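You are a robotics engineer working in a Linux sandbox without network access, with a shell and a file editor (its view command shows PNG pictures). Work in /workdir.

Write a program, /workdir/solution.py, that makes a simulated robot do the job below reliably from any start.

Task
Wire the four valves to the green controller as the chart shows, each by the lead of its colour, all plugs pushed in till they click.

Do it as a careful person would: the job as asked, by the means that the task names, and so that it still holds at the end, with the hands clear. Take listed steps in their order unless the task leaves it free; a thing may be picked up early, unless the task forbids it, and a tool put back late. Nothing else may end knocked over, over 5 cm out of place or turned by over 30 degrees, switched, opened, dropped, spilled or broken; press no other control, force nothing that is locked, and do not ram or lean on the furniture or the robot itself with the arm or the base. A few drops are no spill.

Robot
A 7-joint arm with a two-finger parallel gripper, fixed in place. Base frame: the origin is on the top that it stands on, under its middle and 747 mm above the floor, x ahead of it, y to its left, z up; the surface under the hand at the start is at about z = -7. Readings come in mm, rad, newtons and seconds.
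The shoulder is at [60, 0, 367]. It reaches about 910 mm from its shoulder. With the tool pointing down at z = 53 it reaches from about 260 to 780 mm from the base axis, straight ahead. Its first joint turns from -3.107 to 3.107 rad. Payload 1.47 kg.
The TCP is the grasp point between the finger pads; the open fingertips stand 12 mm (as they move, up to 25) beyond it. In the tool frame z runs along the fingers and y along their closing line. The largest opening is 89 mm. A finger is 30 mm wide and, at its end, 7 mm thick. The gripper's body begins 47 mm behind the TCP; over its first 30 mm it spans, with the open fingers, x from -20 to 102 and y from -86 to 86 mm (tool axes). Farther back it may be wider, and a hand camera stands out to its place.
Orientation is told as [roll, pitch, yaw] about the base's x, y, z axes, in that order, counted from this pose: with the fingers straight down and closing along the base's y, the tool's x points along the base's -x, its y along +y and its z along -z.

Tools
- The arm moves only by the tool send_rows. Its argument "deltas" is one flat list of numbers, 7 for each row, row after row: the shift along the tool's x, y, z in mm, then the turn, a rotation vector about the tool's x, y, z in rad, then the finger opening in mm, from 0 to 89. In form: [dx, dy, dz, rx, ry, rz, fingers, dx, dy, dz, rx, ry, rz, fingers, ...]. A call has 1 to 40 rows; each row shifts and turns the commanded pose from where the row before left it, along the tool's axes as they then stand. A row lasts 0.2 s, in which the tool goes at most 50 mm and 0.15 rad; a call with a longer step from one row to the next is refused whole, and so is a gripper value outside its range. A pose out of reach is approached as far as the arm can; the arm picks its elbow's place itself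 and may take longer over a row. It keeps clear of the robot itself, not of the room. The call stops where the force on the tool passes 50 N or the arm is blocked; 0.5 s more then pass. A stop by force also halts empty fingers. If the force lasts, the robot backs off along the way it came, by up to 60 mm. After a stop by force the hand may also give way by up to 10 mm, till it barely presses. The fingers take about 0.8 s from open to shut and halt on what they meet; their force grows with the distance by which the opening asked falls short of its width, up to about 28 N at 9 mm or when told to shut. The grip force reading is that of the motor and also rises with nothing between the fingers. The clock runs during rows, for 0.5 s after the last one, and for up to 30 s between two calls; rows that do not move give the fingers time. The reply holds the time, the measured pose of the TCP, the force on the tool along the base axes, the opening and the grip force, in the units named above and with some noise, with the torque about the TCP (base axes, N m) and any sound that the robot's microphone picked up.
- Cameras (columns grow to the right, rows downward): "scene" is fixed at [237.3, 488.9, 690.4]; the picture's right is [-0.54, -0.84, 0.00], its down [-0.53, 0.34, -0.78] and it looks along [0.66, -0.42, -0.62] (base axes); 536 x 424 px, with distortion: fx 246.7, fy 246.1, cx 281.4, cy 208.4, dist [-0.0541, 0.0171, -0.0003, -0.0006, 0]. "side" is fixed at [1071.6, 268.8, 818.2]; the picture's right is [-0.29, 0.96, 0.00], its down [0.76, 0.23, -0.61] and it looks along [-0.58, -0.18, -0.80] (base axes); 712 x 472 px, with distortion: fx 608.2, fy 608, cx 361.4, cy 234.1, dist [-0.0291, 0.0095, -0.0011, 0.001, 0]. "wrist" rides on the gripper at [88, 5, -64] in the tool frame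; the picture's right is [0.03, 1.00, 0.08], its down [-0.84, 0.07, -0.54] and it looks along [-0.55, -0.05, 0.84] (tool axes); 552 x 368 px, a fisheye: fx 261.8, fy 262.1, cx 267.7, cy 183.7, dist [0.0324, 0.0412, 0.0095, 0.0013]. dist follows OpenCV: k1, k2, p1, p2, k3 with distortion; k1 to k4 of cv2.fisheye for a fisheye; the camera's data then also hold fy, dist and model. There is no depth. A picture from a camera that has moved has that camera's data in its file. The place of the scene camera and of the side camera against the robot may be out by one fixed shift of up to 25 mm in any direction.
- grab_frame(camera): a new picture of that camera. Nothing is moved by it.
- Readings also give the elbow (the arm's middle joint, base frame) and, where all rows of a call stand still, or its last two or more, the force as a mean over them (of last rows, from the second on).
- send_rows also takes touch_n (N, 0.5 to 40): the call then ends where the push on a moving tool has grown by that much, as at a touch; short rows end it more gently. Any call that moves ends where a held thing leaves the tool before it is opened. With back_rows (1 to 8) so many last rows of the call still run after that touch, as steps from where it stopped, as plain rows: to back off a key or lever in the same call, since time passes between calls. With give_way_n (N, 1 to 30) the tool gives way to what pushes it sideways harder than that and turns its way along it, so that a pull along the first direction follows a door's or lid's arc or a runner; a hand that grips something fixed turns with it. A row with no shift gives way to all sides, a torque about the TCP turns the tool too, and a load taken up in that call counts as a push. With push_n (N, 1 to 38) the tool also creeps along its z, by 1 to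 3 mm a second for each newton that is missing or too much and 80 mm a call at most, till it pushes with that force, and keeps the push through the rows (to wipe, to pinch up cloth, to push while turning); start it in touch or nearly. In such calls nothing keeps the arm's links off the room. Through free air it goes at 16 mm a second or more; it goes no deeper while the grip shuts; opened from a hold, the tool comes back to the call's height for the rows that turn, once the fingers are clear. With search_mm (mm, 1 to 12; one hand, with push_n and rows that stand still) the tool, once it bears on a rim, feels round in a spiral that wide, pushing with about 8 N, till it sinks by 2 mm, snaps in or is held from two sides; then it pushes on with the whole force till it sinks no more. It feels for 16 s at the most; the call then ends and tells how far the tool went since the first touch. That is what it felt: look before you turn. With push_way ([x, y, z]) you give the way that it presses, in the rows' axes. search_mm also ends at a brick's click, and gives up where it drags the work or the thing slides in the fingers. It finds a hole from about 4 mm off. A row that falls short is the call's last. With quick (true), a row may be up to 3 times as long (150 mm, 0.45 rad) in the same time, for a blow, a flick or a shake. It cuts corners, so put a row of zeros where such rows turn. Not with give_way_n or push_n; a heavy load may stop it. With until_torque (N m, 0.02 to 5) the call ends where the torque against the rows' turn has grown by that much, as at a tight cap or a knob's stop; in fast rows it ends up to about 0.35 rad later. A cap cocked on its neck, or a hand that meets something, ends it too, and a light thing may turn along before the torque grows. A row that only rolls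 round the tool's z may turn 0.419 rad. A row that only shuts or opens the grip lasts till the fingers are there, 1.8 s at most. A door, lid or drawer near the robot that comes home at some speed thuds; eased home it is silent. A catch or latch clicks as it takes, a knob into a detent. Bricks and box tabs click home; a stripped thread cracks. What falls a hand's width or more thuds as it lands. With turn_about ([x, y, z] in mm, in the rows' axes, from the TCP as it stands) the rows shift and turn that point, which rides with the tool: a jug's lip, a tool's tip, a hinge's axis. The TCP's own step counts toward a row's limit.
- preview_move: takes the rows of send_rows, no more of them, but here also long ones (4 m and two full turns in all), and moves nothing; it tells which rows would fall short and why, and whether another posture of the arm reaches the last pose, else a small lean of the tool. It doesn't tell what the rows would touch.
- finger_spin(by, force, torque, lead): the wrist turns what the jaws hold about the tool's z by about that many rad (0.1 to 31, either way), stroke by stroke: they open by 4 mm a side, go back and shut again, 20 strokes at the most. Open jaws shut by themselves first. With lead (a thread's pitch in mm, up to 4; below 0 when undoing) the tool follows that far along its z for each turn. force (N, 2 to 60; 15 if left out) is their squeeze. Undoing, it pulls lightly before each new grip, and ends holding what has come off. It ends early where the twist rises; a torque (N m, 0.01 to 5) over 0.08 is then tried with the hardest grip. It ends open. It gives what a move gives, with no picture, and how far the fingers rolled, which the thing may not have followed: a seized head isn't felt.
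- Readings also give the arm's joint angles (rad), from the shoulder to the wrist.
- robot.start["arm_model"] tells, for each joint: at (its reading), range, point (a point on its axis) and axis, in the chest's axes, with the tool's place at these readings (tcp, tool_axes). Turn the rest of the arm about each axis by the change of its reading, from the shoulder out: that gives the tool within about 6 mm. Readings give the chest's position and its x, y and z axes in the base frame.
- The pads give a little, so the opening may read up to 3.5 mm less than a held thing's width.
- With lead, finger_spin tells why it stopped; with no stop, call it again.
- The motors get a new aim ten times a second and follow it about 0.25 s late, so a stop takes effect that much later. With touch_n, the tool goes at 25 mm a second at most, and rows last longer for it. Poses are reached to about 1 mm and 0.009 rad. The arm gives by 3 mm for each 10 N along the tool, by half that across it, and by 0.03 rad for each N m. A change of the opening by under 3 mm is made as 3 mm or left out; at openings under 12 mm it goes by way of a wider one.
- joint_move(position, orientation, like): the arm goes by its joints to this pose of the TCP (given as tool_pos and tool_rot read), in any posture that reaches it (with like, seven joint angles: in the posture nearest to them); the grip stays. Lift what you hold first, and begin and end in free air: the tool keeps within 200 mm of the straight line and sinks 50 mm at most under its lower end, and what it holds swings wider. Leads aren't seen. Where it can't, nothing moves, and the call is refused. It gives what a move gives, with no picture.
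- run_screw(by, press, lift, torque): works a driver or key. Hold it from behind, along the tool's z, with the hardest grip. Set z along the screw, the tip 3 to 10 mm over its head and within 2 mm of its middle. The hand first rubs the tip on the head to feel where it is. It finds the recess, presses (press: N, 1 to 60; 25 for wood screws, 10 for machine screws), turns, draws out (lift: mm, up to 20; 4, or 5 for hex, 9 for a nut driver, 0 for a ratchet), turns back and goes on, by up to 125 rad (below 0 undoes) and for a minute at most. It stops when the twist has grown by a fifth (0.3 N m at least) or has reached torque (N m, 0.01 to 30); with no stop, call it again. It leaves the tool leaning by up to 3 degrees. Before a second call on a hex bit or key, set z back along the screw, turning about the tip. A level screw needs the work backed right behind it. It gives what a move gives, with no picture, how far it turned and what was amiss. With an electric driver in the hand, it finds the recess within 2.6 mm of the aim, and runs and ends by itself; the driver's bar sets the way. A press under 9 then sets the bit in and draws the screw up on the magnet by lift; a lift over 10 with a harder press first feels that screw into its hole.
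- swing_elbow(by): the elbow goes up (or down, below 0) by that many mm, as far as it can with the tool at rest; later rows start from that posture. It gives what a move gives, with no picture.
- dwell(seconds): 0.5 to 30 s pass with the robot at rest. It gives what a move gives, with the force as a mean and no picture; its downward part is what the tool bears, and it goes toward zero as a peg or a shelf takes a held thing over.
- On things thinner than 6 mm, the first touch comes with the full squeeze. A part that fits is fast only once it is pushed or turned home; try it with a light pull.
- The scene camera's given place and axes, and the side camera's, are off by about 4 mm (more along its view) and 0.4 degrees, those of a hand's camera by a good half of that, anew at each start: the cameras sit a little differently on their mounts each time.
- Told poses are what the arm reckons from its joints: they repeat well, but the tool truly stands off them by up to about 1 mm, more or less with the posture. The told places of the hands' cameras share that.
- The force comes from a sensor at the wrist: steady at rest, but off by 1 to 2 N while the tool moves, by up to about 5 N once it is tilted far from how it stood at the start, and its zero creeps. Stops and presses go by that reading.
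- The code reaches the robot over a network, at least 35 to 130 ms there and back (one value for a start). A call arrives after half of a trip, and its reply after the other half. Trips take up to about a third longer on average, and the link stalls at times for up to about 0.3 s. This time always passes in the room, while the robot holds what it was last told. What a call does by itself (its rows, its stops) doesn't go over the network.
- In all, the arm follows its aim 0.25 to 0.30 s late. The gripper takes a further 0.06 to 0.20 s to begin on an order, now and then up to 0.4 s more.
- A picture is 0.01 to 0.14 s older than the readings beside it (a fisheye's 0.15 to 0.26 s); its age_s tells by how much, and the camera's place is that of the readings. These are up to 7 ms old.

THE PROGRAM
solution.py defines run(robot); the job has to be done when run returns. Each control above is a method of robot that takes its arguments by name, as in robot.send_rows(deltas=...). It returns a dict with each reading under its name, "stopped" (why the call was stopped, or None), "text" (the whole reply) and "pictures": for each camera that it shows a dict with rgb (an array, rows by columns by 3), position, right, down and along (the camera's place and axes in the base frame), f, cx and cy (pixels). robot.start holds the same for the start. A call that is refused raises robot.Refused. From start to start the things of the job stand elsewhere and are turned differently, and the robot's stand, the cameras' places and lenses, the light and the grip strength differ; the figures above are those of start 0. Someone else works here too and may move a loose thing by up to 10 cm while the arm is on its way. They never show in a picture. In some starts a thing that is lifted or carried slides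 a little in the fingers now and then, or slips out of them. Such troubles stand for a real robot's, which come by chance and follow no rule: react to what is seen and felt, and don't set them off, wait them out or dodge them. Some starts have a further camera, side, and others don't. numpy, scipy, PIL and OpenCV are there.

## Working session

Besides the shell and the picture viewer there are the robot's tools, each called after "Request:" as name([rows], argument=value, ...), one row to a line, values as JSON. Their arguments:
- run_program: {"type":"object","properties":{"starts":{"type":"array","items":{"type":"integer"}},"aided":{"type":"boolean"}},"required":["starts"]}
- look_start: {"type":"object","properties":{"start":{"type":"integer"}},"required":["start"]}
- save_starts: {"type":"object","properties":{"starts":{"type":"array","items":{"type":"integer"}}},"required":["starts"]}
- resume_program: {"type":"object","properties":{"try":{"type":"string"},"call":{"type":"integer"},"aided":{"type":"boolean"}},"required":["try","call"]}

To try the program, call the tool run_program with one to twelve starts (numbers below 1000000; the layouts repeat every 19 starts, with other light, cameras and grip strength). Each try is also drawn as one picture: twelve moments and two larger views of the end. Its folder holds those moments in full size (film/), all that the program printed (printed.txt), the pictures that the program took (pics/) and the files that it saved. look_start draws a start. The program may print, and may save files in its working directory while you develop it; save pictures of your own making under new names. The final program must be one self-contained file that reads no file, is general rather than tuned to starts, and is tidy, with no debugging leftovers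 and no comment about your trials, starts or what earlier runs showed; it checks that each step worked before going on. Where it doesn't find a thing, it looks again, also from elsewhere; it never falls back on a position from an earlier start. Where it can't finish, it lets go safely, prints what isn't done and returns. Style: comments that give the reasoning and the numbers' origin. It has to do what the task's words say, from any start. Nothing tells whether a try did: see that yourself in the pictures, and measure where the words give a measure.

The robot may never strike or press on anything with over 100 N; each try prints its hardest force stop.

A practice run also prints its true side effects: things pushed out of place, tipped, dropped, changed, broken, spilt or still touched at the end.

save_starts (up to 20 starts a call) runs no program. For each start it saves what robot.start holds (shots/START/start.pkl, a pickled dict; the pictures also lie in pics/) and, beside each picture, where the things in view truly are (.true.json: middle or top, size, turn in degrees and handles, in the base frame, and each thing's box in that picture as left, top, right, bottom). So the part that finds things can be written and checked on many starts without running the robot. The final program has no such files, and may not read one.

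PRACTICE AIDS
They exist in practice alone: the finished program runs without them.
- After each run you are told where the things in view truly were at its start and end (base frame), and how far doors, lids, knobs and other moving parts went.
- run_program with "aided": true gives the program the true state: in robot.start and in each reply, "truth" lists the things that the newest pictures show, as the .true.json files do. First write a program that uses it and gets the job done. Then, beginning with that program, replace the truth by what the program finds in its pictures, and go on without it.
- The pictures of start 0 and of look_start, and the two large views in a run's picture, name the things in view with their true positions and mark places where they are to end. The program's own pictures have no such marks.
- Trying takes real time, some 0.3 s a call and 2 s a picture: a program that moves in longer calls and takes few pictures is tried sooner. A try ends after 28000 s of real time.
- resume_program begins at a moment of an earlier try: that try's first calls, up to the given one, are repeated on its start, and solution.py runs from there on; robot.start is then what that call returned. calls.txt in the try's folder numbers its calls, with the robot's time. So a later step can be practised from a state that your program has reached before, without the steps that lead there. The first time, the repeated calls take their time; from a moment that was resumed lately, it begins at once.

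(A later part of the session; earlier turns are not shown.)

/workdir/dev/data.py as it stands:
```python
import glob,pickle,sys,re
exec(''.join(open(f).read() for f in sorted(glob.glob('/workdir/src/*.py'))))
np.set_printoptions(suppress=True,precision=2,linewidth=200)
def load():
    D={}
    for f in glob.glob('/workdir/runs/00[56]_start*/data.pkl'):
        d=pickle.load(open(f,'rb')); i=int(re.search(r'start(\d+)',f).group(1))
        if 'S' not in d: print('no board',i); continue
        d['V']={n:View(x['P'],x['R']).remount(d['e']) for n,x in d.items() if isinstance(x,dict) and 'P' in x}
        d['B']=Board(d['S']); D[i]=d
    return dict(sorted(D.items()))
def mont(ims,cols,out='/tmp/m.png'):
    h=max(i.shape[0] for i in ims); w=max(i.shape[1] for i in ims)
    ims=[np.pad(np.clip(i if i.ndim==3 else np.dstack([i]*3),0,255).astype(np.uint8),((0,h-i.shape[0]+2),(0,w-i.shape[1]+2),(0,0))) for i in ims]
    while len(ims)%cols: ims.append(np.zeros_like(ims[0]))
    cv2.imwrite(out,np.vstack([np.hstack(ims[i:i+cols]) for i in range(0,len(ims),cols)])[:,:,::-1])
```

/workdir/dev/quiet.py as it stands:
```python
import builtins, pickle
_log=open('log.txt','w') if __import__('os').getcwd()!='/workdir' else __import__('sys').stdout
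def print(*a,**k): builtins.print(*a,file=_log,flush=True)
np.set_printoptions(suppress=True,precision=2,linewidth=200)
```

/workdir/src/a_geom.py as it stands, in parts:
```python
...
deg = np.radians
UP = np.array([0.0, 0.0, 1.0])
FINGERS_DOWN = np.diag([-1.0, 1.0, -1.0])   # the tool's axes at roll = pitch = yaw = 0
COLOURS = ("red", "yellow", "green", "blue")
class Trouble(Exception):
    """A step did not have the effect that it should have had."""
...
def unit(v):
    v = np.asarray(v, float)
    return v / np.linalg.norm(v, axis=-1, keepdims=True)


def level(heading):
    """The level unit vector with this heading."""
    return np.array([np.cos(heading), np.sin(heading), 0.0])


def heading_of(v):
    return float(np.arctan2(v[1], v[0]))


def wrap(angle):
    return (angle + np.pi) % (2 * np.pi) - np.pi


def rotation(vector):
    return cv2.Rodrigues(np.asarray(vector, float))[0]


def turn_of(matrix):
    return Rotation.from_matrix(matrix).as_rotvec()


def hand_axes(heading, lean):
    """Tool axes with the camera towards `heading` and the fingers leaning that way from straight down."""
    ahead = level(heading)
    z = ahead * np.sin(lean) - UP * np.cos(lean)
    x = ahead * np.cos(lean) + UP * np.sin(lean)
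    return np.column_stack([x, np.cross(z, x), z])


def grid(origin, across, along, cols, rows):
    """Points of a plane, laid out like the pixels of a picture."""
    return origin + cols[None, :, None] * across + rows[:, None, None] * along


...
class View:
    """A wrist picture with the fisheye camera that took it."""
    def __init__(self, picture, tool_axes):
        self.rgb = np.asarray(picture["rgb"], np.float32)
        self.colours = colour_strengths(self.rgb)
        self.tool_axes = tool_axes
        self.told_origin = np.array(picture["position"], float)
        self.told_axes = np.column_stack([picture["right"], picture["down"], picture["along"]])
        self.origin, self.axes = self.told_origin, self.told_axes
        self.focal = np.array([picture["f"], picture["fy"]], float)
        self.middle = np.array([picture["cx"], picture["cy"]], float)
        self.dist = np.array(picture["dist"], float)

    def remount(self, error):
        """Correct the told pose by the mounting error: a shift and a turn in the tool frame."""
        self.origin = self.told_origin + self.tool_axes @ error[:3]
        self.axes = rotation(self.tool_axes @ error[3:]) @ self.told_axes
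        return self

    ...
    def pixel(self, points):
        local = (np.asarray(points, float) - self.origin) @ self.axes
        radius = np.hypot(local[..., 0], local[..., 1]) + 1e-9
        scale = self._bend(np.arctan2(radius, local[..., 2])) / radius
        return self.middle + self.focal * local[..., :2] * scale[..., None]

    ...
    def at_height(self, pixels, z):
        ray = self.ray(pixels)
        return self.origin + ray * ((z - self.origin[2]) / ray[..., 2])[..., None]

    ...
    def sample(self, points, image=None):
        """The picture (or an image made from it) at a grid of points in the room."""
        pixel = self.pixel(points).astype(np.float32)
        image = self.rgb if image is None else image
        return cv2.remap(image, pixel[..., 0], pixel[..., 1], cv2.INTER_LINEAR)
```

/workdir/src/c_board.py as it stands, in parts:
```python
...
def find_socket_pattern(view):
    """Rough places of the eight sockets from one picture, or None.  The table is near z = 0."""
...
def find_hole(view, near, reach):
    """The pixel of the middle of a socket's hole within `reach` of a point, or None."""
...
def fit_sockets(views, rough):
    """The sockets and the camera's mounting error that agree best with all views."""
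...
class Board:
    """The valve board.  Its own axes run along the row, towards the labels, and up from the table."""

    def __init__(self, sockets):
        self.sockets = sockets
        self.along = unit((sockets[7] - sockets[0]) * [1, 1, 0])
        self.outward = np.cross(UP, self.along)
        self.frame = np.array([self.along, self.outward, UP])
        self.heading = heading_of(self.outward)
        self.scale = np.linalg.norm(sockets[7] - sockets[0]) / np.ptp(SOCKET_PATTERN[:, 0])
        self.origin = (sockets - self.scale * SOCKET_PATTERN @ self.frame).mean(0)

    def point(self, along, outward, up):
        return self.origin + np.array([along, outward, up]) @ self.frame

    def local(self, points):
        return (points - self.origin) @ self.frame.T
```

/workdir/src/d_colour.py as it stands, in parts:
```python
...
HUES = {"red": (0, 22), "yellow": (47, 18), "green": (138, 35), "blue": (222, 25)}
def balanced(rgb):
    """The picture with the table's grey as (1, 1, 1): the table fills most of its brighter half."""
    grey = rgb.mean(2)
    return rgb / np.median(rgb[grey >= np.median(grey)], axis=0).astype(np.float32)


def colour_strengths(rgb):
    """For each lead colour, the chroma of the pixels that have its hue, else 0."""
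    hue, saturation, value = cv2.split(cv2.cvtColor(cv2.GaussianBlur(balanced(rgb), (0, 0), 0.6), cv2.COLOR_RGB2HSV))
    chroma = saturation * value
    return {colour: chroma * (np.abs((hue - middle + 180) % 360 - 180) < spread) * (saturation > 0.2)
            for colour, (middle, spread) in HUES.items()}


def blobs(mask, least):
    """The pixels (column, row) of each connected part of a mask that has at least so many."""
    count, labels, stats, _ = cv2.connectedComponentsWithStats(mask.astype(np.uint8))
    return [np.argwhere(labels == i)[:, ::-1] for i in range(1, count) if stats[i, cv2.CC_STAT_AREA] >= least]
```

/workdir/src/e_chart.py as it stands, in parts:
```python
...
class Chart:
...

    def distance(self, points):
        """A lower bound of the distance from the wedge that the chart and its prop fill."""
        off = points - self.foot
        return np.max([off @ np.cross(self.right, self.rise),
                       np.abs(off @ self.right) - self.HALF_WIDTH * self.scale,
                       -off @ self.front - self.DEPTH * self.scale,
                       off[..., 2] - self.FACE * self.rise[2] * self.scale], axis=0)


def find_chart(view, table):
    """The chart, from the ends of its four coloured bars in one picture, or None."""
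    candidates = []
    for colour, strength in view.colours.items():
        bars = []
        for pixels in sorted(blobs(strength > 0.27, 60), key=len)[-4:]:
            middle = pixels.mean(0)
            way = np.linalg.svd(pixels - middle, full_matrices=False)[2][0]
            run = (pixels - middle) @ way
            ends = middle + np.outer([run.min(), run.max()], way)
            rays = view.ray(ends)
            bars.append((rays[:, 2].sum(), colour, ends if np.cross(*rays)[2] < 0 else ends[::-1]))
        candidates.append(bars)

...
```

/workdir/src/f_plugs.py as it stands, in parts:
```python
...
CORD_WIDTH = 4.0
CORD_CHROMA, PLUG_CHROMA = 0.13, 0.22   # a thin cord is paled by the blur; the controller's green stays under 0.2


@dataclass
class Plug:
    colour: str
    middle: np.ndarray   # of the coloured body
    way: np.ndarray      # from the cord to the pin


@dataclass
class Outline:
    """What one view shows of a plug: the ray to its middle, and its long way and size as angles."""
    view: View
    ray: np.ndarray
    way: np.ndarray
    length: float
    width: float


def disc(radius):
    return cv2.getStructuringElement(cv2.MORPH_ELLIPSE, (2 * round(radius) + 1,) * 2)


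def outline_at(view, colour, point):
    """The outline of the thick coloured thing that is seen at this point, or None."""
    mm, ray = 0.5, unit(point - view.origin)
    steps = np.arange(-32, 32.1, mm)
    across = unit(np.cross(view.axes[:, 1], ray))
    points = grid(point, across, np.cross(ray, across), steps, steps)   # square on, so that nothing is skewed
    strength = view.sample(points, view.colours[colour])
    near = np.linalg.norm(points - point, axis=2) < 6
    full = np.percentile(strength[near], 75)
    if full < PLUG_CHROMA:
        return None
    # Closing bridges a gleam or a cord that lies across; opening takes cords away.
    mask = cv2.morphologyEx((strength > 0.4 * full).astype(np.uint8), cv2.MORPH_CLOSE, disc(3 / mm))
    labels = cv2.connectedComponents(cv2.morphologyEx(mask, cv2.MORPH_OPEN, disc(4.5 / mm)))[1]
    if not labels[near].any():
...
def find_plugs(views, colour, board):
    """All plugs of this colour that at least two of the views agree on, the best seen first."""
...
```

```bash
cd /workdir/dev; cat > evalplug.py <<'E'
from data import *
import data
def ev(D,verbose=False):
  E=[];bad=0
  for i,d in D.items():
    B=d['B']; vs=[d['V'][n] for n in ('s0','s1','s2')]
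    T={}
    for n in ('s0','s1','s2'):
        for t in d[n]['truth'] or []:
            if t['name'].endswith('plug'): T[(t['name'].split()[0],t['centre'][0]>500)]=np.array(t['centre'])
    s=''
    for c in COLOURS:
        P=find_plugs(vs,c,B)
        if len(P)!=2: s+=f' {c[0]}{len(P)}'
        for p in P:
            t=T.get((c,p.middle[0]>500))
            if t is None: continue
            e=p.middle+4.5*B.scale*p.way-t
            if np.linalg.norm(e[:2])>6: s+=f'[{p.middle.round()} e{e.round(1)}]'
            else: E.append([e@p.way,e@np.cross(UP,p.way),e[2],np.degrees(p.way[2])])
    if s: print(i,s,end=';')
  E=np.array(E);print('\n',len(E),E.mean(0),E.std(0),np.abs(E).max(0))
if __name__=='__main__':
  for knee in (0.25,0.4):
    def cs(rgb):
        h,s,v=cv2.split(cv2.cvtColor(cv2.GaussianBlur(balanced(rgb), (0, 0), 0.6), cv2.COLOR_RGB2HSV))
        return {c: s*np.minimum(1,v/knee)*(np.abs((h-m+180)%360-180)<sp)*(s>.2) for c,(m,sp) in HUES.items()}
    data.colour_strengths=cs; data.CORD_CHROMA=.27; data.PLUG_CHROMA=.38
    D=load(); ev(D)
  ims=[]
  for i in (0,3,16):
    d=D[i]
    for t in d['s1']['truth']:
      if t['name'].endswith('plug'):
        r=[]
        for n in ('s0','s2'):
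            v=d['V'][n];p=np.array(t['centre']);ray=unit(p-v.origin);a=unit(np.cross(v.axes[:,1],ray));st=np.arange(-30,30,.5);g=grid(p,a,np.cross(ray,a),st,st)
            r.append(np.hstack([v.sample(g),np.dstack([v.sample(g,v.colours[t['name'].split()[0]])*300]*3)]))
        ims.append(np.vstack(r))
  mont(ims,8)
E
python3 evalplug.py | cut -c1-900
```

```text
0  g3[[ 750. -207.   42.] e[ -88.8 -150.7   41.5]];1  r1 g3[[ 699. -103.  123.] e[ 33.8 -56.9 122.8]];4  g4[[ 575. -176.  119.] e[-48.4 -63.6 123.1]][[ 601. -157.   81.] e[-23.7 -37.6  79.8]];6  g3[[ 577. -270.  121.] e[-233.2  -93.5  121. ]];7  g3[[ 529. -185.  118.] e[-207.9 -246.1  117.7]];10  g3[[ 674. -342.   11.] e[-189.3 -282.5   11.1]];12  g5[[595. -97.  39.] e[-193.2  -60.9   40.6]][[ 601. -117.   75.] e[-185.4  -81.2   76.3]][[ 563. -103.   35.] e[-225.5  -62.2   28.4]];13  g3[[ 584. -209.  126.] e[-213.4 -144.2  123.2]];14  g5[[ 738. -236.   41.] e[  2.5 -54.5  43.4]][[ 743. -260.   75.] e[  8.9 -78.1  77.6]][[ 713. -265.   76.] e[-21.4 -83.6  78.1]];16  g4[[ 652. -242.   37.] e[ -94.4 -163.8   40.2]][[ 652. -261.   71.] e[ -93.4 -175.    69.9]];17  g3[[ 544. -224.   34.] e[-205.8  -80.3   29.7]];
 143 [0.17 0.02 1.25 0.41] [0.88 1.13 1.46 2.04] [3.02 4.1  7.04 7.23]
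1  r1 g3[[ 699. -103.  123.] e[ 33.8 -56.9 122.8]];4  g3[[ 601. -157.   81.] e[-23.7 -37.6  79.8]];6  g3[[ 577. -270.  121.] e[-233.2  -93.5  121. ]];10  g3[[ 674. -342.   11.] e[-189.2 -282.6   11. ]];12  g5[[595. -97.  39.] e[-193.2  -60.9   40.6]][[ 601. -117.   75.] e[-185.4  -81.2   76.3]][[ 563. -103.   35.] e[-225.5  -62.2   28.4]];13  g3[[ 584. -209.  126.] e[-213.4 -144.2  123.2]];14  g3[[ 738. -236.   41.] e[  2.5 -54.5  43.4]];16  g4[[ 652. -242.   37.] e[ -94.6 -163.7   40.3]][[ 652. -261.   71.] e[ -93.4 -175.    69.9]];
 143 [0.2  0.01 1.65 0.16] [0.92 1.18 1.63 1.73] [3.16 4.11 8.52 6.59]
```

View /tmp/m.png

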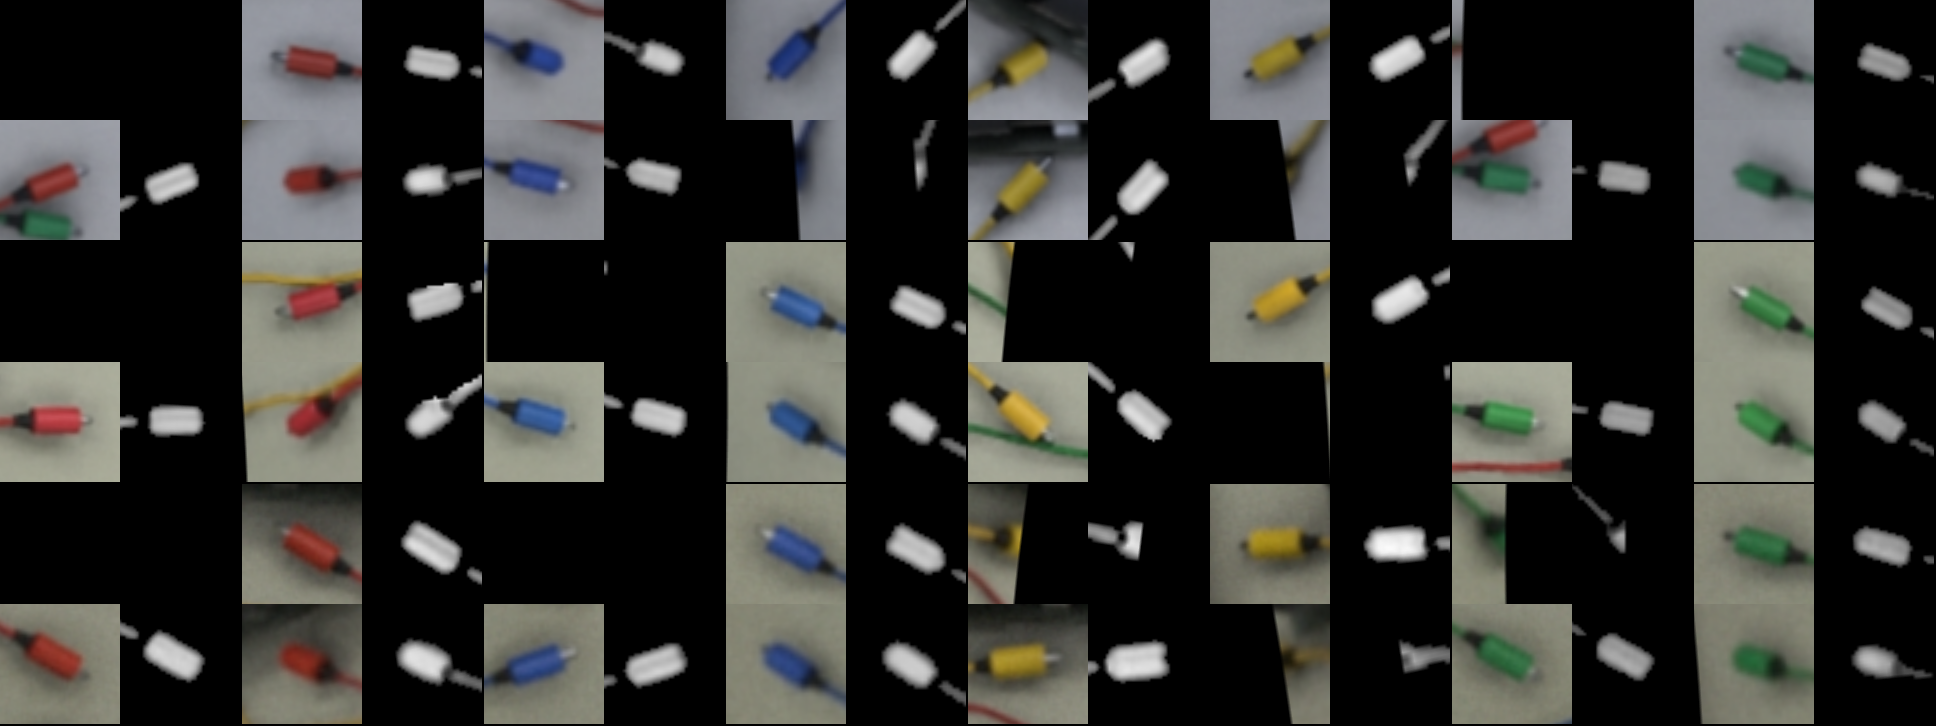

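```bash
cd /workdir/dev; cat > x.py <<'E'
from data import *
D=load()
for i,d in D.items():
    L={n:(d[n]['R'].T@(np.array(d[n]['P']['position'])-d[n]['p'])) for n in d['V']}
    m=np.median(list(L.values()),0)
    print(i,m,' '.join(f"{n}:{np.linalg.norm(x-m):.1f}" for n,x in L.items() if np.linalg.norm(x-m)>.45), round(d['s0']['P']['age_s'],2))
E
python3 x.py; cat ../runs/005_start3/log.txt | cut -c1-200 | grep -E '^[bsc][0-9]'; head -30 ../runs/005_start3/calls.txt | cut -c1-100
```

```text
0 [ 89.53   4.99 -64.67] b2:0.6 0.18
1 [ 89.38   3.83 -67.64] b0:0.6 b2:0.9 b5:0.5 0.18
2 [ 87.22  -3.96 -66.39]  0.25
3 [ 85.43  -3.19 -67.56] s1:0.6 0.24
4 [ 90.36  -2.3  -68.92] s2:0.6 0.18
5 [ 90.02   2.11 -66.36] b1:0.5 0.21
6 [ 83.86  -1.96 -64.24] b2:0.5 0.17
7 [ 93.01   4.96 -70.69]  0.18
8 [ 88.4   -1.73 -64.27]  0.23
9 [ 85.93  -3.86 -66.51] s1:0.7 0.22
10 [ 89.16   5.45 -66.98]  0.18
11 [ 93.07  -0.63 -68.82] s2:0.5 c0:0.5 0.2
12 [ 88.     1.32 -64.5 ]  0.2
13 [ 93.96   5.05 -67.37] b5:0.5 s1:0.6 0.18
14 [ 86.72   2.99 -64.92] b1:0.7 0.24
16 [ 88.84   5.83 -67.81] first:0.5 0.18
17 [ 95.21  -5.66 -68.53] s2:0.7 0.21
18 [ 90.32  -4.13 -64.02]  0.21
1 1.2 s send_rows
2 3.6 s joint_move
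3 4.6 s send_rows
4 4.7 s grab_frame
5 7.7 s send_rows
6 7.8 s grab_frame
7 9.8 s send_rows
8 9.9 s grab_frame
9 11.7 s send_rows
10 11.8 s grab_frame
11 14.0 s send_rows
12 14.1 s grab_frame
13 16.4 s send_rows
14 16.4 s grab_frame
15 19.3 s send_rows
16 19.4 s grab_frame
17 24.0 s send_rows
18 24.1 s grab_frame
19 27.4 s send_rows
20 27.5 s grab_frame
21 29.6 s send_rows
22 29.7 s grab_frame
23 31.8 s send_rows
24 31.8 s grab_frame
25 34.5 s send_rows
26 34.6 s grab_frame
27 36.6 s send_rows
28 36.7 s grab_framecat: ../runs/005_start3/log.txt: No such file or directory
```

```bash
cd /workdir; python3 - <<'E'
s=open('src/d_colour.py').read()
i=s.index('def colour_strengths'); j=s.index('def blobs')
s=s[:i]+'''def colour_strengths(rgb):
    """For each lead colour, the saturation of the pixels that have its hue; and the brightness of all."""
    hue, saturation, value = cv2.split(cv2.cvtColor(cv2.GaussianBlur(balanced(rgb), (0, 0), 0.6), cv2.COLOR_RGB2HSV))
    # Saturation is the same in light and shade, but near black it is mere grain.
    strength = saturation * np.minimum(value / 0.3, 1) * (saturation > 0.2)
    return {colour: strength * (np.abs((hue - middle + 180) % 360 - 180) < spread)
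            for colour, (middle, spread) in HUES.items()}, value


'''+s[j:]
open('src/d_colour.py','w').write(s)
s=open('src/a_geom.py').read()
s=s.replace("self.colours = colour_strengths","self.colours, self.brightness = colour_strengths")
open('src/a_geom.py','w').write(s)
s=open('src/e_chart.py').read()
s=s.replace("blobs(strength > 0.27, 60)","blobs(strength * view.brightness > 0.27, 60)")
open('src/e_chart.py','w').write(s)
s=open('src/f_plugs.py').read()
s=s.replace("CORD_CHROMA, PLUG_CHROMA = 0.13, 0.22   # a thin cord is paled by the blur; the controller's green stays under 0.2","CORD_COLOUR, PLUG_COLOUR = 0.27, 0.38   # least saturations: a thin cord is paled by the blur")
s=s.replace("CORD_CHROMA","CORD_COLOUR").replace("PLUG_CHROMA","PLUG_COLOUR")
open('src/f_plugs.py','w').write(s)
E
cd dev; cat > x.py <<'E'
from data import *
D=load()
for i in (3,14,16,0,9):
  d=D[i]; print(i,d['e'][:3],d['e'][3:]*1000)
  for n in ('s0','s1','s2'):
    v=d['V'][n]; s=''
    for t in sorted([t for t in d[n]['truth'] if t['name'].endswith('plug')],key=lambda t:t['centre'][0]):
        p=np.array(t['centre']); o=outline_at(v,t['name'].split()[0],p)
        if o is None: continue
        w=o.way*[1,1,0]; q=v.at_height(v.pixel(v.origin+o.ray*300),p[2]); w=unit(v.at_height(v.pixel(v.origin+o.ray*300+o.way*3),p[2])-q); w*=np.sign(w[0]*(p[0]-500))
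        s+=f" {p[0]:.0f}:{(q+4.7*w-p)[:2].round(1)}"
    print('  ',n,s)
E
python3 x.py
```

```text
3 [-0.88  1.95  0.9 ] [-3.28  1.71 -3.24]
   s0  190:[ 1.1 -1. ] 250:[ 1.7 -0.5] 287:[ 2.6 -1.3] 289:[ 2.  -0.2]
   s1  190:[1.4 0.7] 250:[1.3 2.3] 287:[1.5 2.3] 289:[1.5 1.8] 708:[3.  1.8] 773:[5.3 3.2] 787:[5.1 3. ] 826:[5.1 3.3]
   s2  250:[1.6 2.8] 287:[1.3 2.6] 289:[2.1 1. ] 708:[0.7 0.8] 773:[1.3 1.5] 787:[1.2 2. ] 826:[1.7 1.3]
14 [-3.15  1.09 -1.11] [-1.8  -2.37  1.85]
   s0  210:[-2.1 -1.4] 224:[-2.1  0.1] 280:[-0.4 -1.3] 336:[-1.4  1.5] 735:[1.7 3.2]
   s1  210:[-3.2 -0.3] 224:[-1.3  1.9] 280:[-1.8 -0.5] 336:[-2.   2.4] 735:[ 1.7 -1.4] 760:[ 1.7 -0.3] 803:[ 1.8 -0.1] 849:[ 0.8 -0.3]
   s2  280:[-1.5 -1. ] 336:[-1.1  1.9] 735:[-0.4 -0.8] 760:[ 0.4 -0.2] 803:[-0.  -0.4] 849:[ 0.3 -0.2]
16 [-2.66  1.36  3.98] [-4.23  0.91  2.83]
   s0  163:[-0.9  0.2] 202:[-0.1  0.5] 308:[0.9 0.8] 318:[ 0.8 -0.5]
   s1  163:[-1.   0.9] 202:[-1.3  1.7] 308:[-0.3  2.1] 318:[-0.6  1. ] 694:[1.8 2. ] 746:[2.2 0.8] 832:[2. 1.] 834:[2.2 1.4]
   s2  202:[-2.2  2.3] 308:[-1.7  3.2] 318:[-1.7  1.9] 694:[-1.4  1.8] 746:[-0.3  1.8] 832:[0.1 1.8] 834:[0.  1.2]
0 [-3.58 -0.08  3.4 ] [ 2.13  1.42 -0.75]
   s0  161:[-0.4 -0.5] 188:[-0.5 -1.3] 293:[0.6 0.3] 308:[ 0.5 -0.4] 659:[0.7 1.5] 701:[0.9 0.4]
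   s1  161:[ 0.1 -0.4] 188:[-0.3 -1.3] 293:[-0.6  0.9] 308:[-0.9 -0.1] 659:[0.4 0.8] 701:[0.4 0.6] 839:[0.8 1. ] 842:[1.  0.6]
   s2  293:[-0.7  1.5] 308:[-0.6 -0.1] 659:[ 0.2 -0.6] 701:[-0.7  1.2] 839:[-0.3  0.3] 842:[-0.3  0.8]
9 [-1.32  2.21  3.41] [2.65 0.64 0.72]
   s0  187:[-0.2 -0.4] 190:[-0.9 -0.2] 252:[-1.  -0.5] 292:[0.6 0.1] 696:[ 2.2 -0.6] 720:[3.6 0.7]
   s1  187:[-0.6  0.3] 190:[-1.9  0.5] 252:[-2.1 -0. ] 292:[-0.5  0.6] 696:[ 1.7 -0.2] 720:[1.7 0.5] 800:[3. 0.] 835:[2.2 0.3]
   s2  696:[0.  0.3] 720:[ 0.2 -0. ] 800:[1.5 0.4] 835:[1.8 0.2]
```

```bash
cd /workdir/dev; cat > x.py <<'E'
from data import *
import evalplug
D=load()
for i,d in D.items():
    views=[d['V'][f'b{k}'] for k in range(7)]+[d['V']['first']]; S=d['S']
    sight=[(v,j,find_hole(v,s,3)) for v in views for j,s in enumerate(S)]; sight=[s for s in sight if s[2] is not None]
    f0=views[0].focal.copy(); m0=views[0].middle.copy()
    tw=np.r_[[2.5]*3,[.004]*3,.01,2,2]
    def mis(x,vs=views):
        for v in vs: v.remount(x[24:30]); v.focal=f0*(1+x[30]); v.middle=m0+x[31:33]
        return np.r_[np.ravel([(v.pixel(x[3*j:3*j+3])-p)/.5 for v,j,p in sight]),x[24:]/tw]
    x0=np.r_[S.ravel(),d['e'],0,0,0]; r0=mis(x0)[:-9]
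    f=least_squares(mis,x0,loss='soft_l1',f_scale=2,x_scale=np.r_[np.ones(24),tw]); r=mis(f.x,list(d['V'].values()))[:-9]
    print(i,len(sight),(r0.std()*.5).round(2),(r.std()*.5).round(2),f.x[24:27],f.x[27:31]*1000,f.x[31:],(f.x[:24].reshape(8,3)-S).mean(0))
    d['B']=Board(f.x[:24].reshape(8,3))
evalplug.ev(D)
E
python3 x.py | cut -c1-200
```

```text
0 48 0.17 0.15 [-3.37 -0.32  3.29] [3.38 0.93 0.02 0.88] [-0.72 -0.07] [-0.03  0.01 -0.03]
1 41 0.26 0.2 [-2.34 -0.66  1.08] [1.37 0.76 1.41 2.23] [-1.38 -0.6 ] [-0.05  0.    0.  ]
2 42 0.43 0.43 [0.21 0.11 2.92] [ 0.79 -7.92  0.13 -2.41] [-1.01 -0.45] [-0.03 -0.02  0.03]
3 45 0.51 0.47 [-1.59  1.84  0.55] [-2.93  3.87 -2.82 -0.28] [-0.26  0.56] [-0.05 -0.07  0.04]
4 45 0.24 0.17 [-5.37  0.76  0.95] [ 3.11 -1.41  1.    2.81] [-0.37 -0.89] [-0.03  0.03 -0.01]
5 43 0.18 0.17 [-0.97 -2.41  2.26] [-1.22  1.02  0.22 -1.18] [-0.3  -0.12] [-0.01  0.    0.01]
6 48 0.18 0.11 [ 5.14  1.52 -4.1 ] [ 1.31 -3.09  1.88  0.81] [-1.48 -0.41] [-0.06  0.05 -0.05]
7 45 0.21 0.18 [ 0.78 -0.59 -3.66] [ 1.31  1.52 -2.41  1.79] [-0.69 -0.05] [-0.03  0.03 -0.04]
8 44 0.19 0.13 [-0.89 -1.32 -0.49] [ 1.09 -0.96  0.22 -0.56] [-0.63 -0.79] [-0.03  0.06 -0.02]
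9 44 0.21 0.2 [-1.57  2.15  3.31] [ 3.12  0.79  1.18 -0.07] [-0.28  0.33] [-0.   -0.02  0.01]
10 48 0.26 0.23 [ 0.93 -1.8  -3.27] [ 0.24  1.06 -0.51 -1.95] [ 0.37 -0.9 ] [0.01 0.03 0.02]
11 48 0.17 0.11 [-1.4  -1.68 -1.79] [1.19 0.9  0.07 2.63] [-1.27 -0.26] [-0.04  0.01 -0.05]
12 40 0.24 0.17 [0.67 0.29 1.06] [ 5.18  1.8  -1.62  2.23] [-1.27  0.09] [-0.03  0.04 -0.02]
13 45 0.26 0.15 [-2.58  1.38  1.07] [ 2.75 -0.96 -2.94  2.16] [-1.68 -0.26] [-0.08  0.06 -0.03]
14 44 0.21 0.19 [-2.94  0.88 -1.02] [-0.7  -0.79  2.4   0.32] [-0.6  -0.71] [-0.02  0.02 -0.01]
16 43 0.21 0.15 [-2.03  1.24  3.46] [-2.19  1.19  3.85  3.89] [-0.84 -0.53] [-0.02  0.02 -0.07]
17 43 0.2 0.12 [-0.27 -1.15  0.5 ] [-1.25 -2.    1.4   0.22] [-0.53 -0.94] [-0.    0.06 -0.03]
18 44 0.12 0.12 [ 1.47 -1.42 -0.2 ] [ 3.04 -1.98  3.88  0.02] [ 0.35 -0.28] [0.01 0.02 0.01]
0  g3[[ 751. -207.   42.] e[ -88.5 -150.9   41.3]];1  r1 g3[[ 700. -103.  123.] e[ 34.1 -56.9 122.8]];4  g4[[ 575. -177.  119.] e[-48.3 -64.  122.9]][[ 601. -158.   81.] e[-23.6 -38.   79.7]];6  g3[[ 
 143 [0.19 0.04 1.14 0.42] [0.9  1.06 1.55 1.96] [2.97 4.75 6.97 6.24]
```

```bash
cd /workdir; cp src/b_arm.py dev/old_arm.py; python3 - <<'E'
s=open('src/a_geom.py').read()
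i=s.index('def hand_axes'); j=s.index('def grid')
s=s[:i]+'''@dataclass
class Pose:
    """The TCP's place, with the camera towards `heading` and the fingers leaning that way from straight down."""
    place: np.ndarray
    heading: float   # not wrapped, so that it also tells which way round the wrist turns
    lean: float

    @property
    def axes(self):
        ahead = level(self.heading)
        z = ahead * np.sin(self.lean) - UP * np.cos(self.lean)
        x = ahead * np.cos(self.lean) + UP * np.sin(self.lean)
        return np.column_stack([x, np.cross(z, x), z])

    def shifted(self, by):
        return Pose(self.place + by, self.heading, self.lean)

    def steps_to(self, goal, mm, rad):
        """Even steps to another pose, none longer than given."""
        shift, turn, tip = goal.place - self.place, goal.heading - self.heading, goal.lean - self.lean
        count = int(np.ceil(max(np.linalg.norm(shift) / mm, np.hypot(turn, tip) / rad, 1)))
        return [Pose(self.place + part * shift, self.heading + part * turn, self.lean + part * tip)
                for part in np.arange(1, count + 1) / count]


def steps_through(poses, mm, rad):
    return [step for pose, goal in zip(poses, poses[1:]) for step in pose.steps_to(goal, mm, rad)]


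def box_distance(points, boxes):
    """The distance of points from the nearest of some boxes, each given by its lowest and highest corner."""
    return np.min([np.linalg.norm(points - np.clip(points, low, high), axis=-1) for low, high in boxes], axis=0)


'''+s[j:]
s=s.replace('''self.middle = np.array([picture["cx"], picture["cy"]], float)''','''self.middle = np.array([picture["cx"], picture["cy"]]) - 0.5   # counted from the first pixel's middle''')
open('src/a_geom.py','w').write(s)
s=open('src/c_board.py').read()
s=s.rstrip()+'''

    def distance(self, points):
        return box_distance(self.local(points), self.scale * self.PARTS)


'''
s=s.replace('''and up from the table."""

    def __init__(self, sockets):''','''and up from the table."""

    # Boxes round the plate, the pipe, the controller and the two pairs of valves, as measured in wrist pictures.
    PARTS = np.array([[(-282, -85, 0), (282, 51, 8)], [(-300, -78, 0), (300, -46, 44)], [(-72, -35, 0), (72, 39, 58)],
                      [(-261, -46, 0), (-118, 26, 82)], [(118, -46, 0), (261, 26, 82)]])

    def __init__(self, sockets):''')
open('src/c_board.py','w').write(s)
E
cat > src/b_arm.py <<'E'
# --------------------------------------------------------------------- arm

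ROW_MM, ROW_RAD, ROWS_A_CALL = 45.0, 0.13, 40   # just inside the limits of send_rows
OPEN = 89.0


class Arm:
    """Moves to poses given in the base frame, and keeps the newest readings."""

    def __init__(self, robot):
        self.robot = robot
        self.mount_error = np.zeros(6)
        self.opening = OPEN
        self.pose = Pose(np.zeros(3), 0.0, 0.0)
        self._read(robot.start)

    def _read(self, reply, way=()):
        self.reply = reply
        self.place = np.array(reply["tool_pos"], float)
        self.axes = Rotation.from_euler("xyz", reply["tool_rot"]).as_matrix() @ FINGERS_DOWN
        self.force = np.array(reply.get("mean force", reply["ft_force"]), float)
        self.width = float(reply["gripper_width"])
        self.heard = " ".join(line for line in reply["text"].splitlines() if line.startswith("heard"))
        near = min(way, key=lambda pose: np.abs(pose.axes - self.axes).sum(), default=self.pose).heading
        heading = near + wrap(heading_of(np.cross(UP, self.axes[:, 1])) - near)
        self.pose = Pose(self.place, heading, np.arctan2(self.axes[2, 0], -self.axes[2, 2]))

    def _rows(self, way):
        rows, place, axes = [], self.place, self.axes
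        askew = turn_of(self.pose.axes.T @ axes)   # any sideways tilt is taken out bit by bit
        for pose in way:
            askew = askew * max(0.0, 1 - 0.015 / (np.linalg.norm(askew) + 1e-9))
            goal = pose.axes @ rotation(askew)
            rows.append([*(axes.T @ (pose.place - place)), *turn_of(axes.T @ goal), self.opening])
            place, axes = pose.place, goal
        return rows

    def _send(self, rows, way=(), touch=None):
        rows = rows + [[0.0] * 6 + [self.opening]] * 2   # the arm lags; two still rows also give a mean force
        options = {} if touch is None else {"touch_n": float(touch)}
        for first in range(0, len(rows), ROWS_A_CALL):
            deltas = np.ravel(rows[first:first + ROWS_A_CALL]).tolist()
            self._read(self.robot.send_rows(deltas=deltas, **options), way)
            if self.reply["stopped"]:
                return False
        return True

    def feel(self, *poses, touch=None, step=ROW_MM):
        """Go through these poses.  False where a touch or anything else stopped the tool."""
        way = steps_through([self.pose, *poses], step, ROW_RAD)
        return self._send(self._rows(way), way, touch)

    def go(self, *poses, **how):
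        if not self.feel(*poses, **how) or np.linalg.norm(self.place - poses[-1].place) > 10:
            raise Trouble(f"the hand did not get through ({self.reply['stopped']})")

    def nudge(self, shift):
        """Shift the commanded place, which under load is not the measured one."""
        self._send([[*(self.axes.T @ shift), 0.0, 0.0, 0.0, self.opening]])

    def fingers(self, opening):
        self.opening = float(opening)
        self.nudge(np.zeros(3))

    def can_go(self, *poses):
        rows = self._rows(steps_through([self.pose, *poses], 150.0, 0.5))
        reply = self.robot.preview_move(deltas=np.ravel(rows).tolist())
        self.preview = reply
        return "short" not in reply["text"]

    def swing(self, pose, like):
        """Go by the joints into the posture nearest to `like`."""
        angles = Rotation.from_matrix(pose.axes @ FINGERS_DOWN).as_euler("xyz")
        self._read(self.robot.joint_move(position=pose.place.tolist(), orientation=angles.tolist(), like=like), [pose])

    def look(self):
        self._read(self.robot.dwell(seconds=0.5))   # a picture is up to 0.26 s old, and the arm sways a little
        picture = self.robot.grab_frame(camera="wrist")["pictures"]["wrist"]
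        return View(picture, self.axes).remount(self.mount_error)


E
cat > dev/collect2.py <<'E'
import pickle
def run(robot):
    arm=Arm(robot); out={}
    def pic(n):
        arm._read(robot.dwell(seconds=0.5))
        o=robot.grab_frame(camera='wrist'); P=o['pictures']['wrist']; out[n]=dict(P=P,R=arm.axes,p=arm.place,truth=o.get('truth'))
        print(n,np.array(arm.reply['joint angles']),arm.reply['stopped'])
        return View(P,arm.axes).remount(arm.mount_error)
    try:
        arm.go(arm.pose.shifted(UP*(400-arm.place[2])))
        arm.swing(Pose(np.array([480.,120,380]),deg(90),deg(8)),[0.3,0,0,2,0,1.2,-1.3])
        v=pic('first'); rough=find_socket_pattern(v)
        B=Board(rough); views=[]
        for i,(u,w,h,az,th) in enumerate([(190,-55,140,0,15),(0,-55,140,0,15),(-160,-40,140,0,12),(-150,0,160,20,-25),(120,0,160,20,-25),(160,-20,160,70,20),(-40,0,160,-70,5)]):
            arm.go(Pose(B.point(u,w,h),B.heading+deg(az),deg(th))); views.append(pic(f'b{i}'))
        S,e=fit_sockets(views,rough); B=Board(S); arm.mount_error=e
        out['S']=S; out['e']=e
        home=Pose(B.point(0,-170,250),B.heading,deg(10))
        arm.go(home,Pose(B.point(30,-150,250),B.heading,deg(-50))); ch=find_chart(pic('c0'),B.origin[2])
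        vs=[]
        for i,(u,w) in enumerate([(-110,-150),(-170,-300),(220,-300),(130,-150)]):
            arm.go(Pose(B.point(u,w,250),B.heading,deg(25))); vs.append(pic(f's{i}'))
        arm.go(home)
        for c in COLOURS:
            for p in find_plugs(vs,c,B):
                if ch.distance(p.middle)<4: continue
                h=deg(90)+wrap(heading_of(p.way)-deg(90))
                g=Pose(p.middle-18*level(h)+UP*(15+100),h,deg(57))
                xy=(g.place-130*level(h)-[60,0,0])*[1,1,0]; r=np.linalg.norm(xy)
                gate=Pose(xy*np.clip(r,300,600)/r+[60,0,200],h,0)
                ok=arm.can_go(gate,g,g.shifted(-100*UP))
                print('PLUG',c,p.middle.round(),round(np.degrees(h)),{k:v for k,v in arm.preview.items() if k not in('truth','pictures')})
                if c in('blue','yellow'):
                    ok=arm.feel(gate); print('   gate',ok,np.array(arm.reply['joint angles']),arm.reply['stopped'])
                    ok=arm.feel(g); print('   hov',ok,(arm.place-g.place).round(1),np.array(arm.reply['joint angles']),arm.reply['elbow'],arm.reply['stopped'])
                    arm.feel(gate); ok=arm.feel(home); print('   home',ok,np.array(arm.reply['joint angles']))
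                    arm.swing(home,[0,0,0,2,0,1.2,-1.57]); print('   swing',np.array(arm.reply['joint angles']))
    finally:
        pickle.dump(out,open('data.pkl','wb'))
E
cat > build.sh <<'E'
#!/bin/bash
cd /workdir; cat src/*.py "$@" > solution.py; python3 -m py_compile solution.py
E
chmod +x build.sh; ./build.sh dev/quiet.py dev/collect2.py
```

```text
(no output)
```

Request:
run_program(starts=[0,18,6], aided=true)

```text
start 0: the program ran to its end; ended at 117 s after 70 calls; force stops 0; side effects: none; picture: runs/007_start0/film.png
truly, at the start (base frame, mm): red lead middle [576.0, -49.0, -3.0]; red plug middle [839.0, -35.0, 0.0], turned -64.0 degrees; red plug middle [308.0, 5.0, 0.0], turned 86.0 degrees; blue lead middle [423.0, -77.0, -5.0]; blue plug middle [701.0, -108.0, 0.0], turned -100.0 degrees; blue plug middle [161.0, -98.0, 0.0], turned 141.0 degrees; yellow lead middle [440.0, 25.0, -5.0]; yellow plug middle [659.0, 73.0, 0.0], turned -41.0 degrees; yellow plug middle [188.0, 8.0, 0.0], turned 117.0 degrees; green lead middle [566.0, -89.0, -4.0]; green plug middle [842.0, -60.0, 0.0], turned -26.0 degrees; green plug middle [293.0, -112.0, 0.0], turned -104.0 degrees; wiring chart middle [587.0, -279.0, 125.0], turned -179.0 degrees
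truly, at the end (base frame, mm): red lead middle [576.0, -49.0, -3.0]; red plug middle [839.0, -35.0, 0.0], turned -64.0 degrees; red plug middle [308.0, 5.0, 0.0], turned 86.0 degrees; blue lead middle [423.0, -77.0, -5.0]; blue plug middle [701.0, -108.0, 0.0], turned -100.0 degrees; blue plug middle [161.0, -98.0, 0.0], turned 141.0 degrees; yellow lead middle [440.0, 25.0, -5.0]; yellow plug middle [659.0, 73.0, 0.0], turned -41.0 degrees; yellow plug middle [188.0, 8.0, 0.0], turned 117.0 degrees; green lead middle [566.0, -89.0, -4.0]; green plug middle [842.0, -60.0, 0.0], turned -26.0 degrees; green plug middle [293.0, -112.0, 0.0], turned -104.0 degrees; wiring chart middle [587.0, -279.0, 125.0], turned -179.0 degrees

start 18: the program ran to its end; ended at 119 s after 69 calls; force stops 0; side effects: none; picture: runs/007_start18/film.png
truly, at the start (base frame, mm): red lead middle [591.0, 68.0, -3.0]; red plug middle [852.0, 140.0, 1.0], turned 101.0 degrees; red plug middle [334.0, 56.0, 1.0], turned 80.0 degrees; blue lead middle [554.0, 14.0, -3.0]; blue plug middle [818.0, 115.0, 1.0], turned 115.0 degrees; blue plug middle [291.0, -54.0, 1.0], turned -118.0 degrees; yellow lead middle [439.0, 8.0, -3.0]; yellow plug middle [698.0, 31.0, 1.0], turned 131.0 degrees; yellow plug middle [208.0, -47.0, 1.0], turned 159.0 degrees; green lead middle [456.0, -121.0, -3.0]; green plug middle [711.0, -47.0, 1.0], turned -117.0 degrees; green plug middle [216.0, -123.0, 1.0], turned -146.0 degrees; wiring chart middle [582.0, -273.0, 124.0], turned -179.0 degrees
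truly, at the end (base frame, mm): red lead middle [591.0, 68.0, -3.0]; red plug middle [852.0, 140.0, 1.0], turned 101.0 degrees; red plug middle [334.0, 56.0, 1.0], turned 80.0 degrees; blue lead middle [554.0, 14.0, -3.0]; blue plug middle [818.0, 115.0, 1.0], turned 115.0 degrees; blue plug middle [291.0, -54.0, 1.0], turned -118.0 degrees; yellow lead middle [439.0, 8.0, -3.0]; yellow plug middle [698.0, 31.0, 1.0], turned 131.0 degrees; yellow plug middle [208.0, -47.0, 1.0], turned 159.0 degrees; green lead middle [456.0, -121.0, -3.0]; green plug middle [711.0, -47.0, 1.0], turned -117.0 degrees; green plug middle [216.0, -123.0, 1.0], turned -146.0 degrees; wiring chart middle [582.0, -273.0, 124.0], turned -179.0 degrees

start 6: the program ran to its end; ended at 106 s after 69 calls; force stops 0; side effects: none; picture: runs/007_start6/film.png
truly, at the start (base frame, mm): red lead middle [581.0, -119.0, 1.0]; red plug middle [838.0, -127.0, 4.0], turned -157.0 degrees; red plug middle [346.0, 5.0, 3.0], turned 63.0 degrees; blue lead middle [379.0, -226.0, -1.0]; blue plug middle [645.0, -182.0, 3.0], turned 115.0 degrees; blue plug middle [107.0, -177.0, 3.0], turned 88.0 degrees; yellow lead middle [403.0, -45.0, -1.0]; yellow plug middle [648.0, -34.0, 4.0], turned -82.0 degrees; yellow plug middle [159.0, 62.0, 3.0], turned 57.0 degrees; green lead middle [543.0, -122.0, -1.0]; green plug middle [810.0, -179.0, 4.0], turned -110.0 degrees; green plug middle [274.0, -56.0, 3.0], turned 60.0 degrees
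truly, at the end (base frame, mm): red lead middle [581.0, -119.0, 1.0]; red plug middle [838.0, -127.0, 4.0], turned -157.0 degrees; red plug middle [346.0, 5.0, 3.0], turned 63.0 degrees; blue lead middle [379.0, -226.0, -1.0]; blue plug middle [645.0, -182.0, 3.0], turned 115.0 degrees; blue plug middle [107.0, -177.0, 3.0], turned 88.0 degrees; yellow lead middle [403.0, -45.0, -1.0]; yellow plug middle [648.0, -34.0, 4.0], turned -82.0 degrees; yellow plug middle [159.0, 62.0, 3.0], turned 57.0 degrees; green lead middle [543.0, -122.0, -1.0]; green plug middle [810.0, -179.0, 4.0], turned -110.0 degrees; green plug middle [274.0, -56.0, 3.0], turned 60.0 degrees; wiring chart middle [454.0, -354.0, 128.0], turned 180.0 degrees
```

```bash
cd /workdir; cut -c1-420 runs/007_start0/log.txt; grep -A4 -E 'PLUG (yellow|blue)' runs/007_start18/log.txt runs/007_start6/log.txt -h | grep -E 'PLUG|hov' | cut -c1-330
```

```text
first [ 0.2  -0.17  0.01  2.08  0.15  1.2  -1.42] None
b0 [ 0.09  0.76  0.03  1.51  0.31  0.88 -1.72] None
b1 [ 0.08  0.25  0.09  2.35  0.46  0.57 -1.86] None
b2 [ 0.17 -0.18  0.19  2.89  0.59  0.43 -1.82] None
b3 [ 0.01 -0.09  0.72  2.68 -0.55  0.75 -0.81] None
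b4 [ 0.03  0.64  0.5   1.75 -0.88  1.04 -0.98] None
b5 [-0.23  1.09  0.79  1.08 -0.48  1.49 -2.4 ] None
b6 [-0.18  0.11  0.56  2.51 -0.12  0.46  0.07] None
c0 [-0.08  0.35  0.51  2.04 -0.98  1.4  -0.7 ] None
s0 [-0.27 -0.27  0.04  2.6   0.5   1.02 -2.19] None
s1 [-0.47 -0.18 -0.24  2.48  0.3   1.16 -2.49] None
s2 [-0.34  1.08  0.02  0.66  0.39  1.58 -1.99] None
s3 [-0.18  0.46  0.07  1.71  0.45  1.1  -1.98] None
PLUG red [313.   5.  -0.] 176 {'stopped': None, 'text': 'every row is in reach', 'every row is in reach': ''}
PLUG red [836. -37.   1.] 32 {'stopped': None, 'text': 'every row is in reach', 'every row is in reach': ''}
PLUG yellow [657.  70.   1.] 52 {'stopped': None, 'text': 'every row is in reach', 'every row is in reach': ''}
   gate True [-0.05  0.29 -0.05  2.06  0.03  0.79 -1.03] None
   hov True [ 0.5  0.2 -0.1] [-0.63  0.75  0.59  1.99  1.52  0.5  -2.57] [264.9, -112.9, 551.0] None
   home True [-0.11  0.02  0.01  2.28  0.23  0.89 -1.88]
   swing [-0.11  0.02  0.01  2.28  0.23  0.89 -1.87]
PLUG yellow [192.   9.  -0.] 203 {'stopped': None, 'text': 'every row is in reach', 'every row is in reach': ''}
   gate True [ 0.74 -0.41 -0.54  2.8  -0.33  0.73 -3.06] None
   hov True [ 0.3 -0.4 -0.1] [ 2.42 -0.61 -2.23  2.5  -0.51  1.4  -2.79] [231.9, -97.1, 590.0] None
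   home True [ 1.55 -0.28 -1.61  2.28 -0.14  0.87 -1.59]
   swing [ 0.2   0.02 -0.29  2.28  0.23  0.88 -1.88]
PLUG green [ 298. -112.    1.] 166 {'stopped': None, 'text': 'every row is in reach', 'every row is in reach': ''}
PLUG green [837. -59.   3.] -1 {'stopped': None, 'text': 'every row is in reach', 'every row is in reach': ''}
PLUG green [ 720. -186.   68.] -76 {'stopped': None, 'text': 'every row is in reach', 'every row is in reach': ''}
PLUG blue [ 697. -107.    1.] -8 {'stopped': None, 'text': 'every row is in reach', 'every row is in reach': ''}
   gate True [ 0.22  0.28 -0.41  2.1   0.16  0.79 -0.15] None
   hov True [0.  0.1 0.3] [-0.66  0.98  0.59  2.13  0.17 -0.88 -0.6 ] [290.1, -141.0, 493.0] None
   home True [ 0.31  0.02 -0.41  2.28  0.24  0.89 -1.89]
   swing [ 0.31  0.02 -0.41  2.28  0.23  0.89 -1.88]
PLUG blue [164. -95.   0.] 223 {'stopped': None, 'text': "would fall short: row 8 (row 8: the arm would meet the robot's body; short by 99.0 mm and 0.0 rad; another posture of the arm reaches the last pose)", 'would fall short': "row 8 (row 8: the arm would meet the robot's body; short by 99.0 mm and 0.0 rad; another posture of the arm reaches the last pose)"}
   gate True [ 1.26 -1.05 -1.25  2.72 -1.07  1.22 -3.06] None
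   hov True [-0.2  0.1  0.8] [ 1.73 -1.33 -1.83  2.67 -1.2   2.12 -2.58] [156.0, -276.0, 423.0] None
   home True [ 1.68 -1.39 -1.35  2.18 -1.16  1.54 -0.88]
   swing [ 0.07  0.02 -0.17  2.27  0.23  0.89 -1.88]
PLUG yellow [693.  28.   2.] 37 {'stopped': None, 'text': 'every row is in reach', 'every row is in reach': ''}
   hov True [ 0.2 -0.5 -0.5] [-0.7   0.82  0.68  1.91  1.83  0.32 -2.74] [267.0, -130.9, 536.1] None
PLUG yellow [209. -44.   2.] 251 {'stopped': None, 'text': 'every row is in reach', 'every row is in reach': ''}
   hov True [0.  0.4 0.5] [ 2.34 -0.83 -1.91  2.7  -1.07  1.71 -2.8 ] [253.9, -131.1, 551.1] None
PLUG blue [295. -55.   3.] 157 {'stopped': None, 'text': 'every row is in reach', 'every row is in reach': ''}
   hov True [ 0.1 -0.2 -0.1] [-0.47  0.57  0.16  2.12  0.01  1.46 -3.04] [243.1, -83.2, 586.1] None
PLUG blue [814. 114.   2.] 22 {'stopped': None, 'text': 'every row is in reach', 'every row is in reach': ''}
   hov True [ 1.3 -0.6  0.8] [-0.34  1.17  0.58  1.64 -0.14 -0.45 -0.56] [340.0, -69.1, 441.9] None
PLUG yellow [644. -35.   6.] 9 {'stopped': None, 'text': 'every row is in reach', 'every row is in reach': ''}
   hov True [-0.4  0.4  0.5] [-1.1   1.24  1.04  2.37  0.15 -0.87 -1.24] [229.1, -234.9, 436.0] None
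PLUG yellow [162.  61.   4.] 147 {'stopped': None, 'text': "would fall short: row 5, 6 (row 5: the arm would meet the robot's body; short by 11.0 mm and 0.052 rad; another posture of the arm reaches the last pose)", 'would fall short': "row 5, 6 (row 5: the arm would meet the robot's body; short by 11.0 mm and 0.052 rad; another
   hov True [ 9.5 -3.7  4.6] [-0.05  0.18 -0.11  2.73  0.37  1.16 -3.06] [163.2, -11.0, 646.0] None
PLUG blue [ 641. -184.    5.] 26 {'stopped': None, 'text': 'every row is in reach', 'every row is in reach': ''}
   hov True [ 0.1  0.2 -0.2] [-0.76  0.67  0.27  1.98  1.7   0.65 -2.56] [229.0, -142.0, 566.1] None
PLUG blue [ 109. -176.    3.] 174 {'stopped': None, 'text': "would fall short: row 6, 7 (row 6: the arm would meet the robot's body; short by 8.0 mm and 0.052 rad; another posture of the arm reaches the last pose)", 'would fall short': "row 6, 7 (row 6: the arm would meet the robot's body; short by 8.0 mm and 0.052 rad; another 
   hov True [ 6.3 -1.7  4.1] [ 1.22 -0.76 -1.97  2.53 -0.93  1.63 -2.87] [31.9, -220.1, 565.9] None
```

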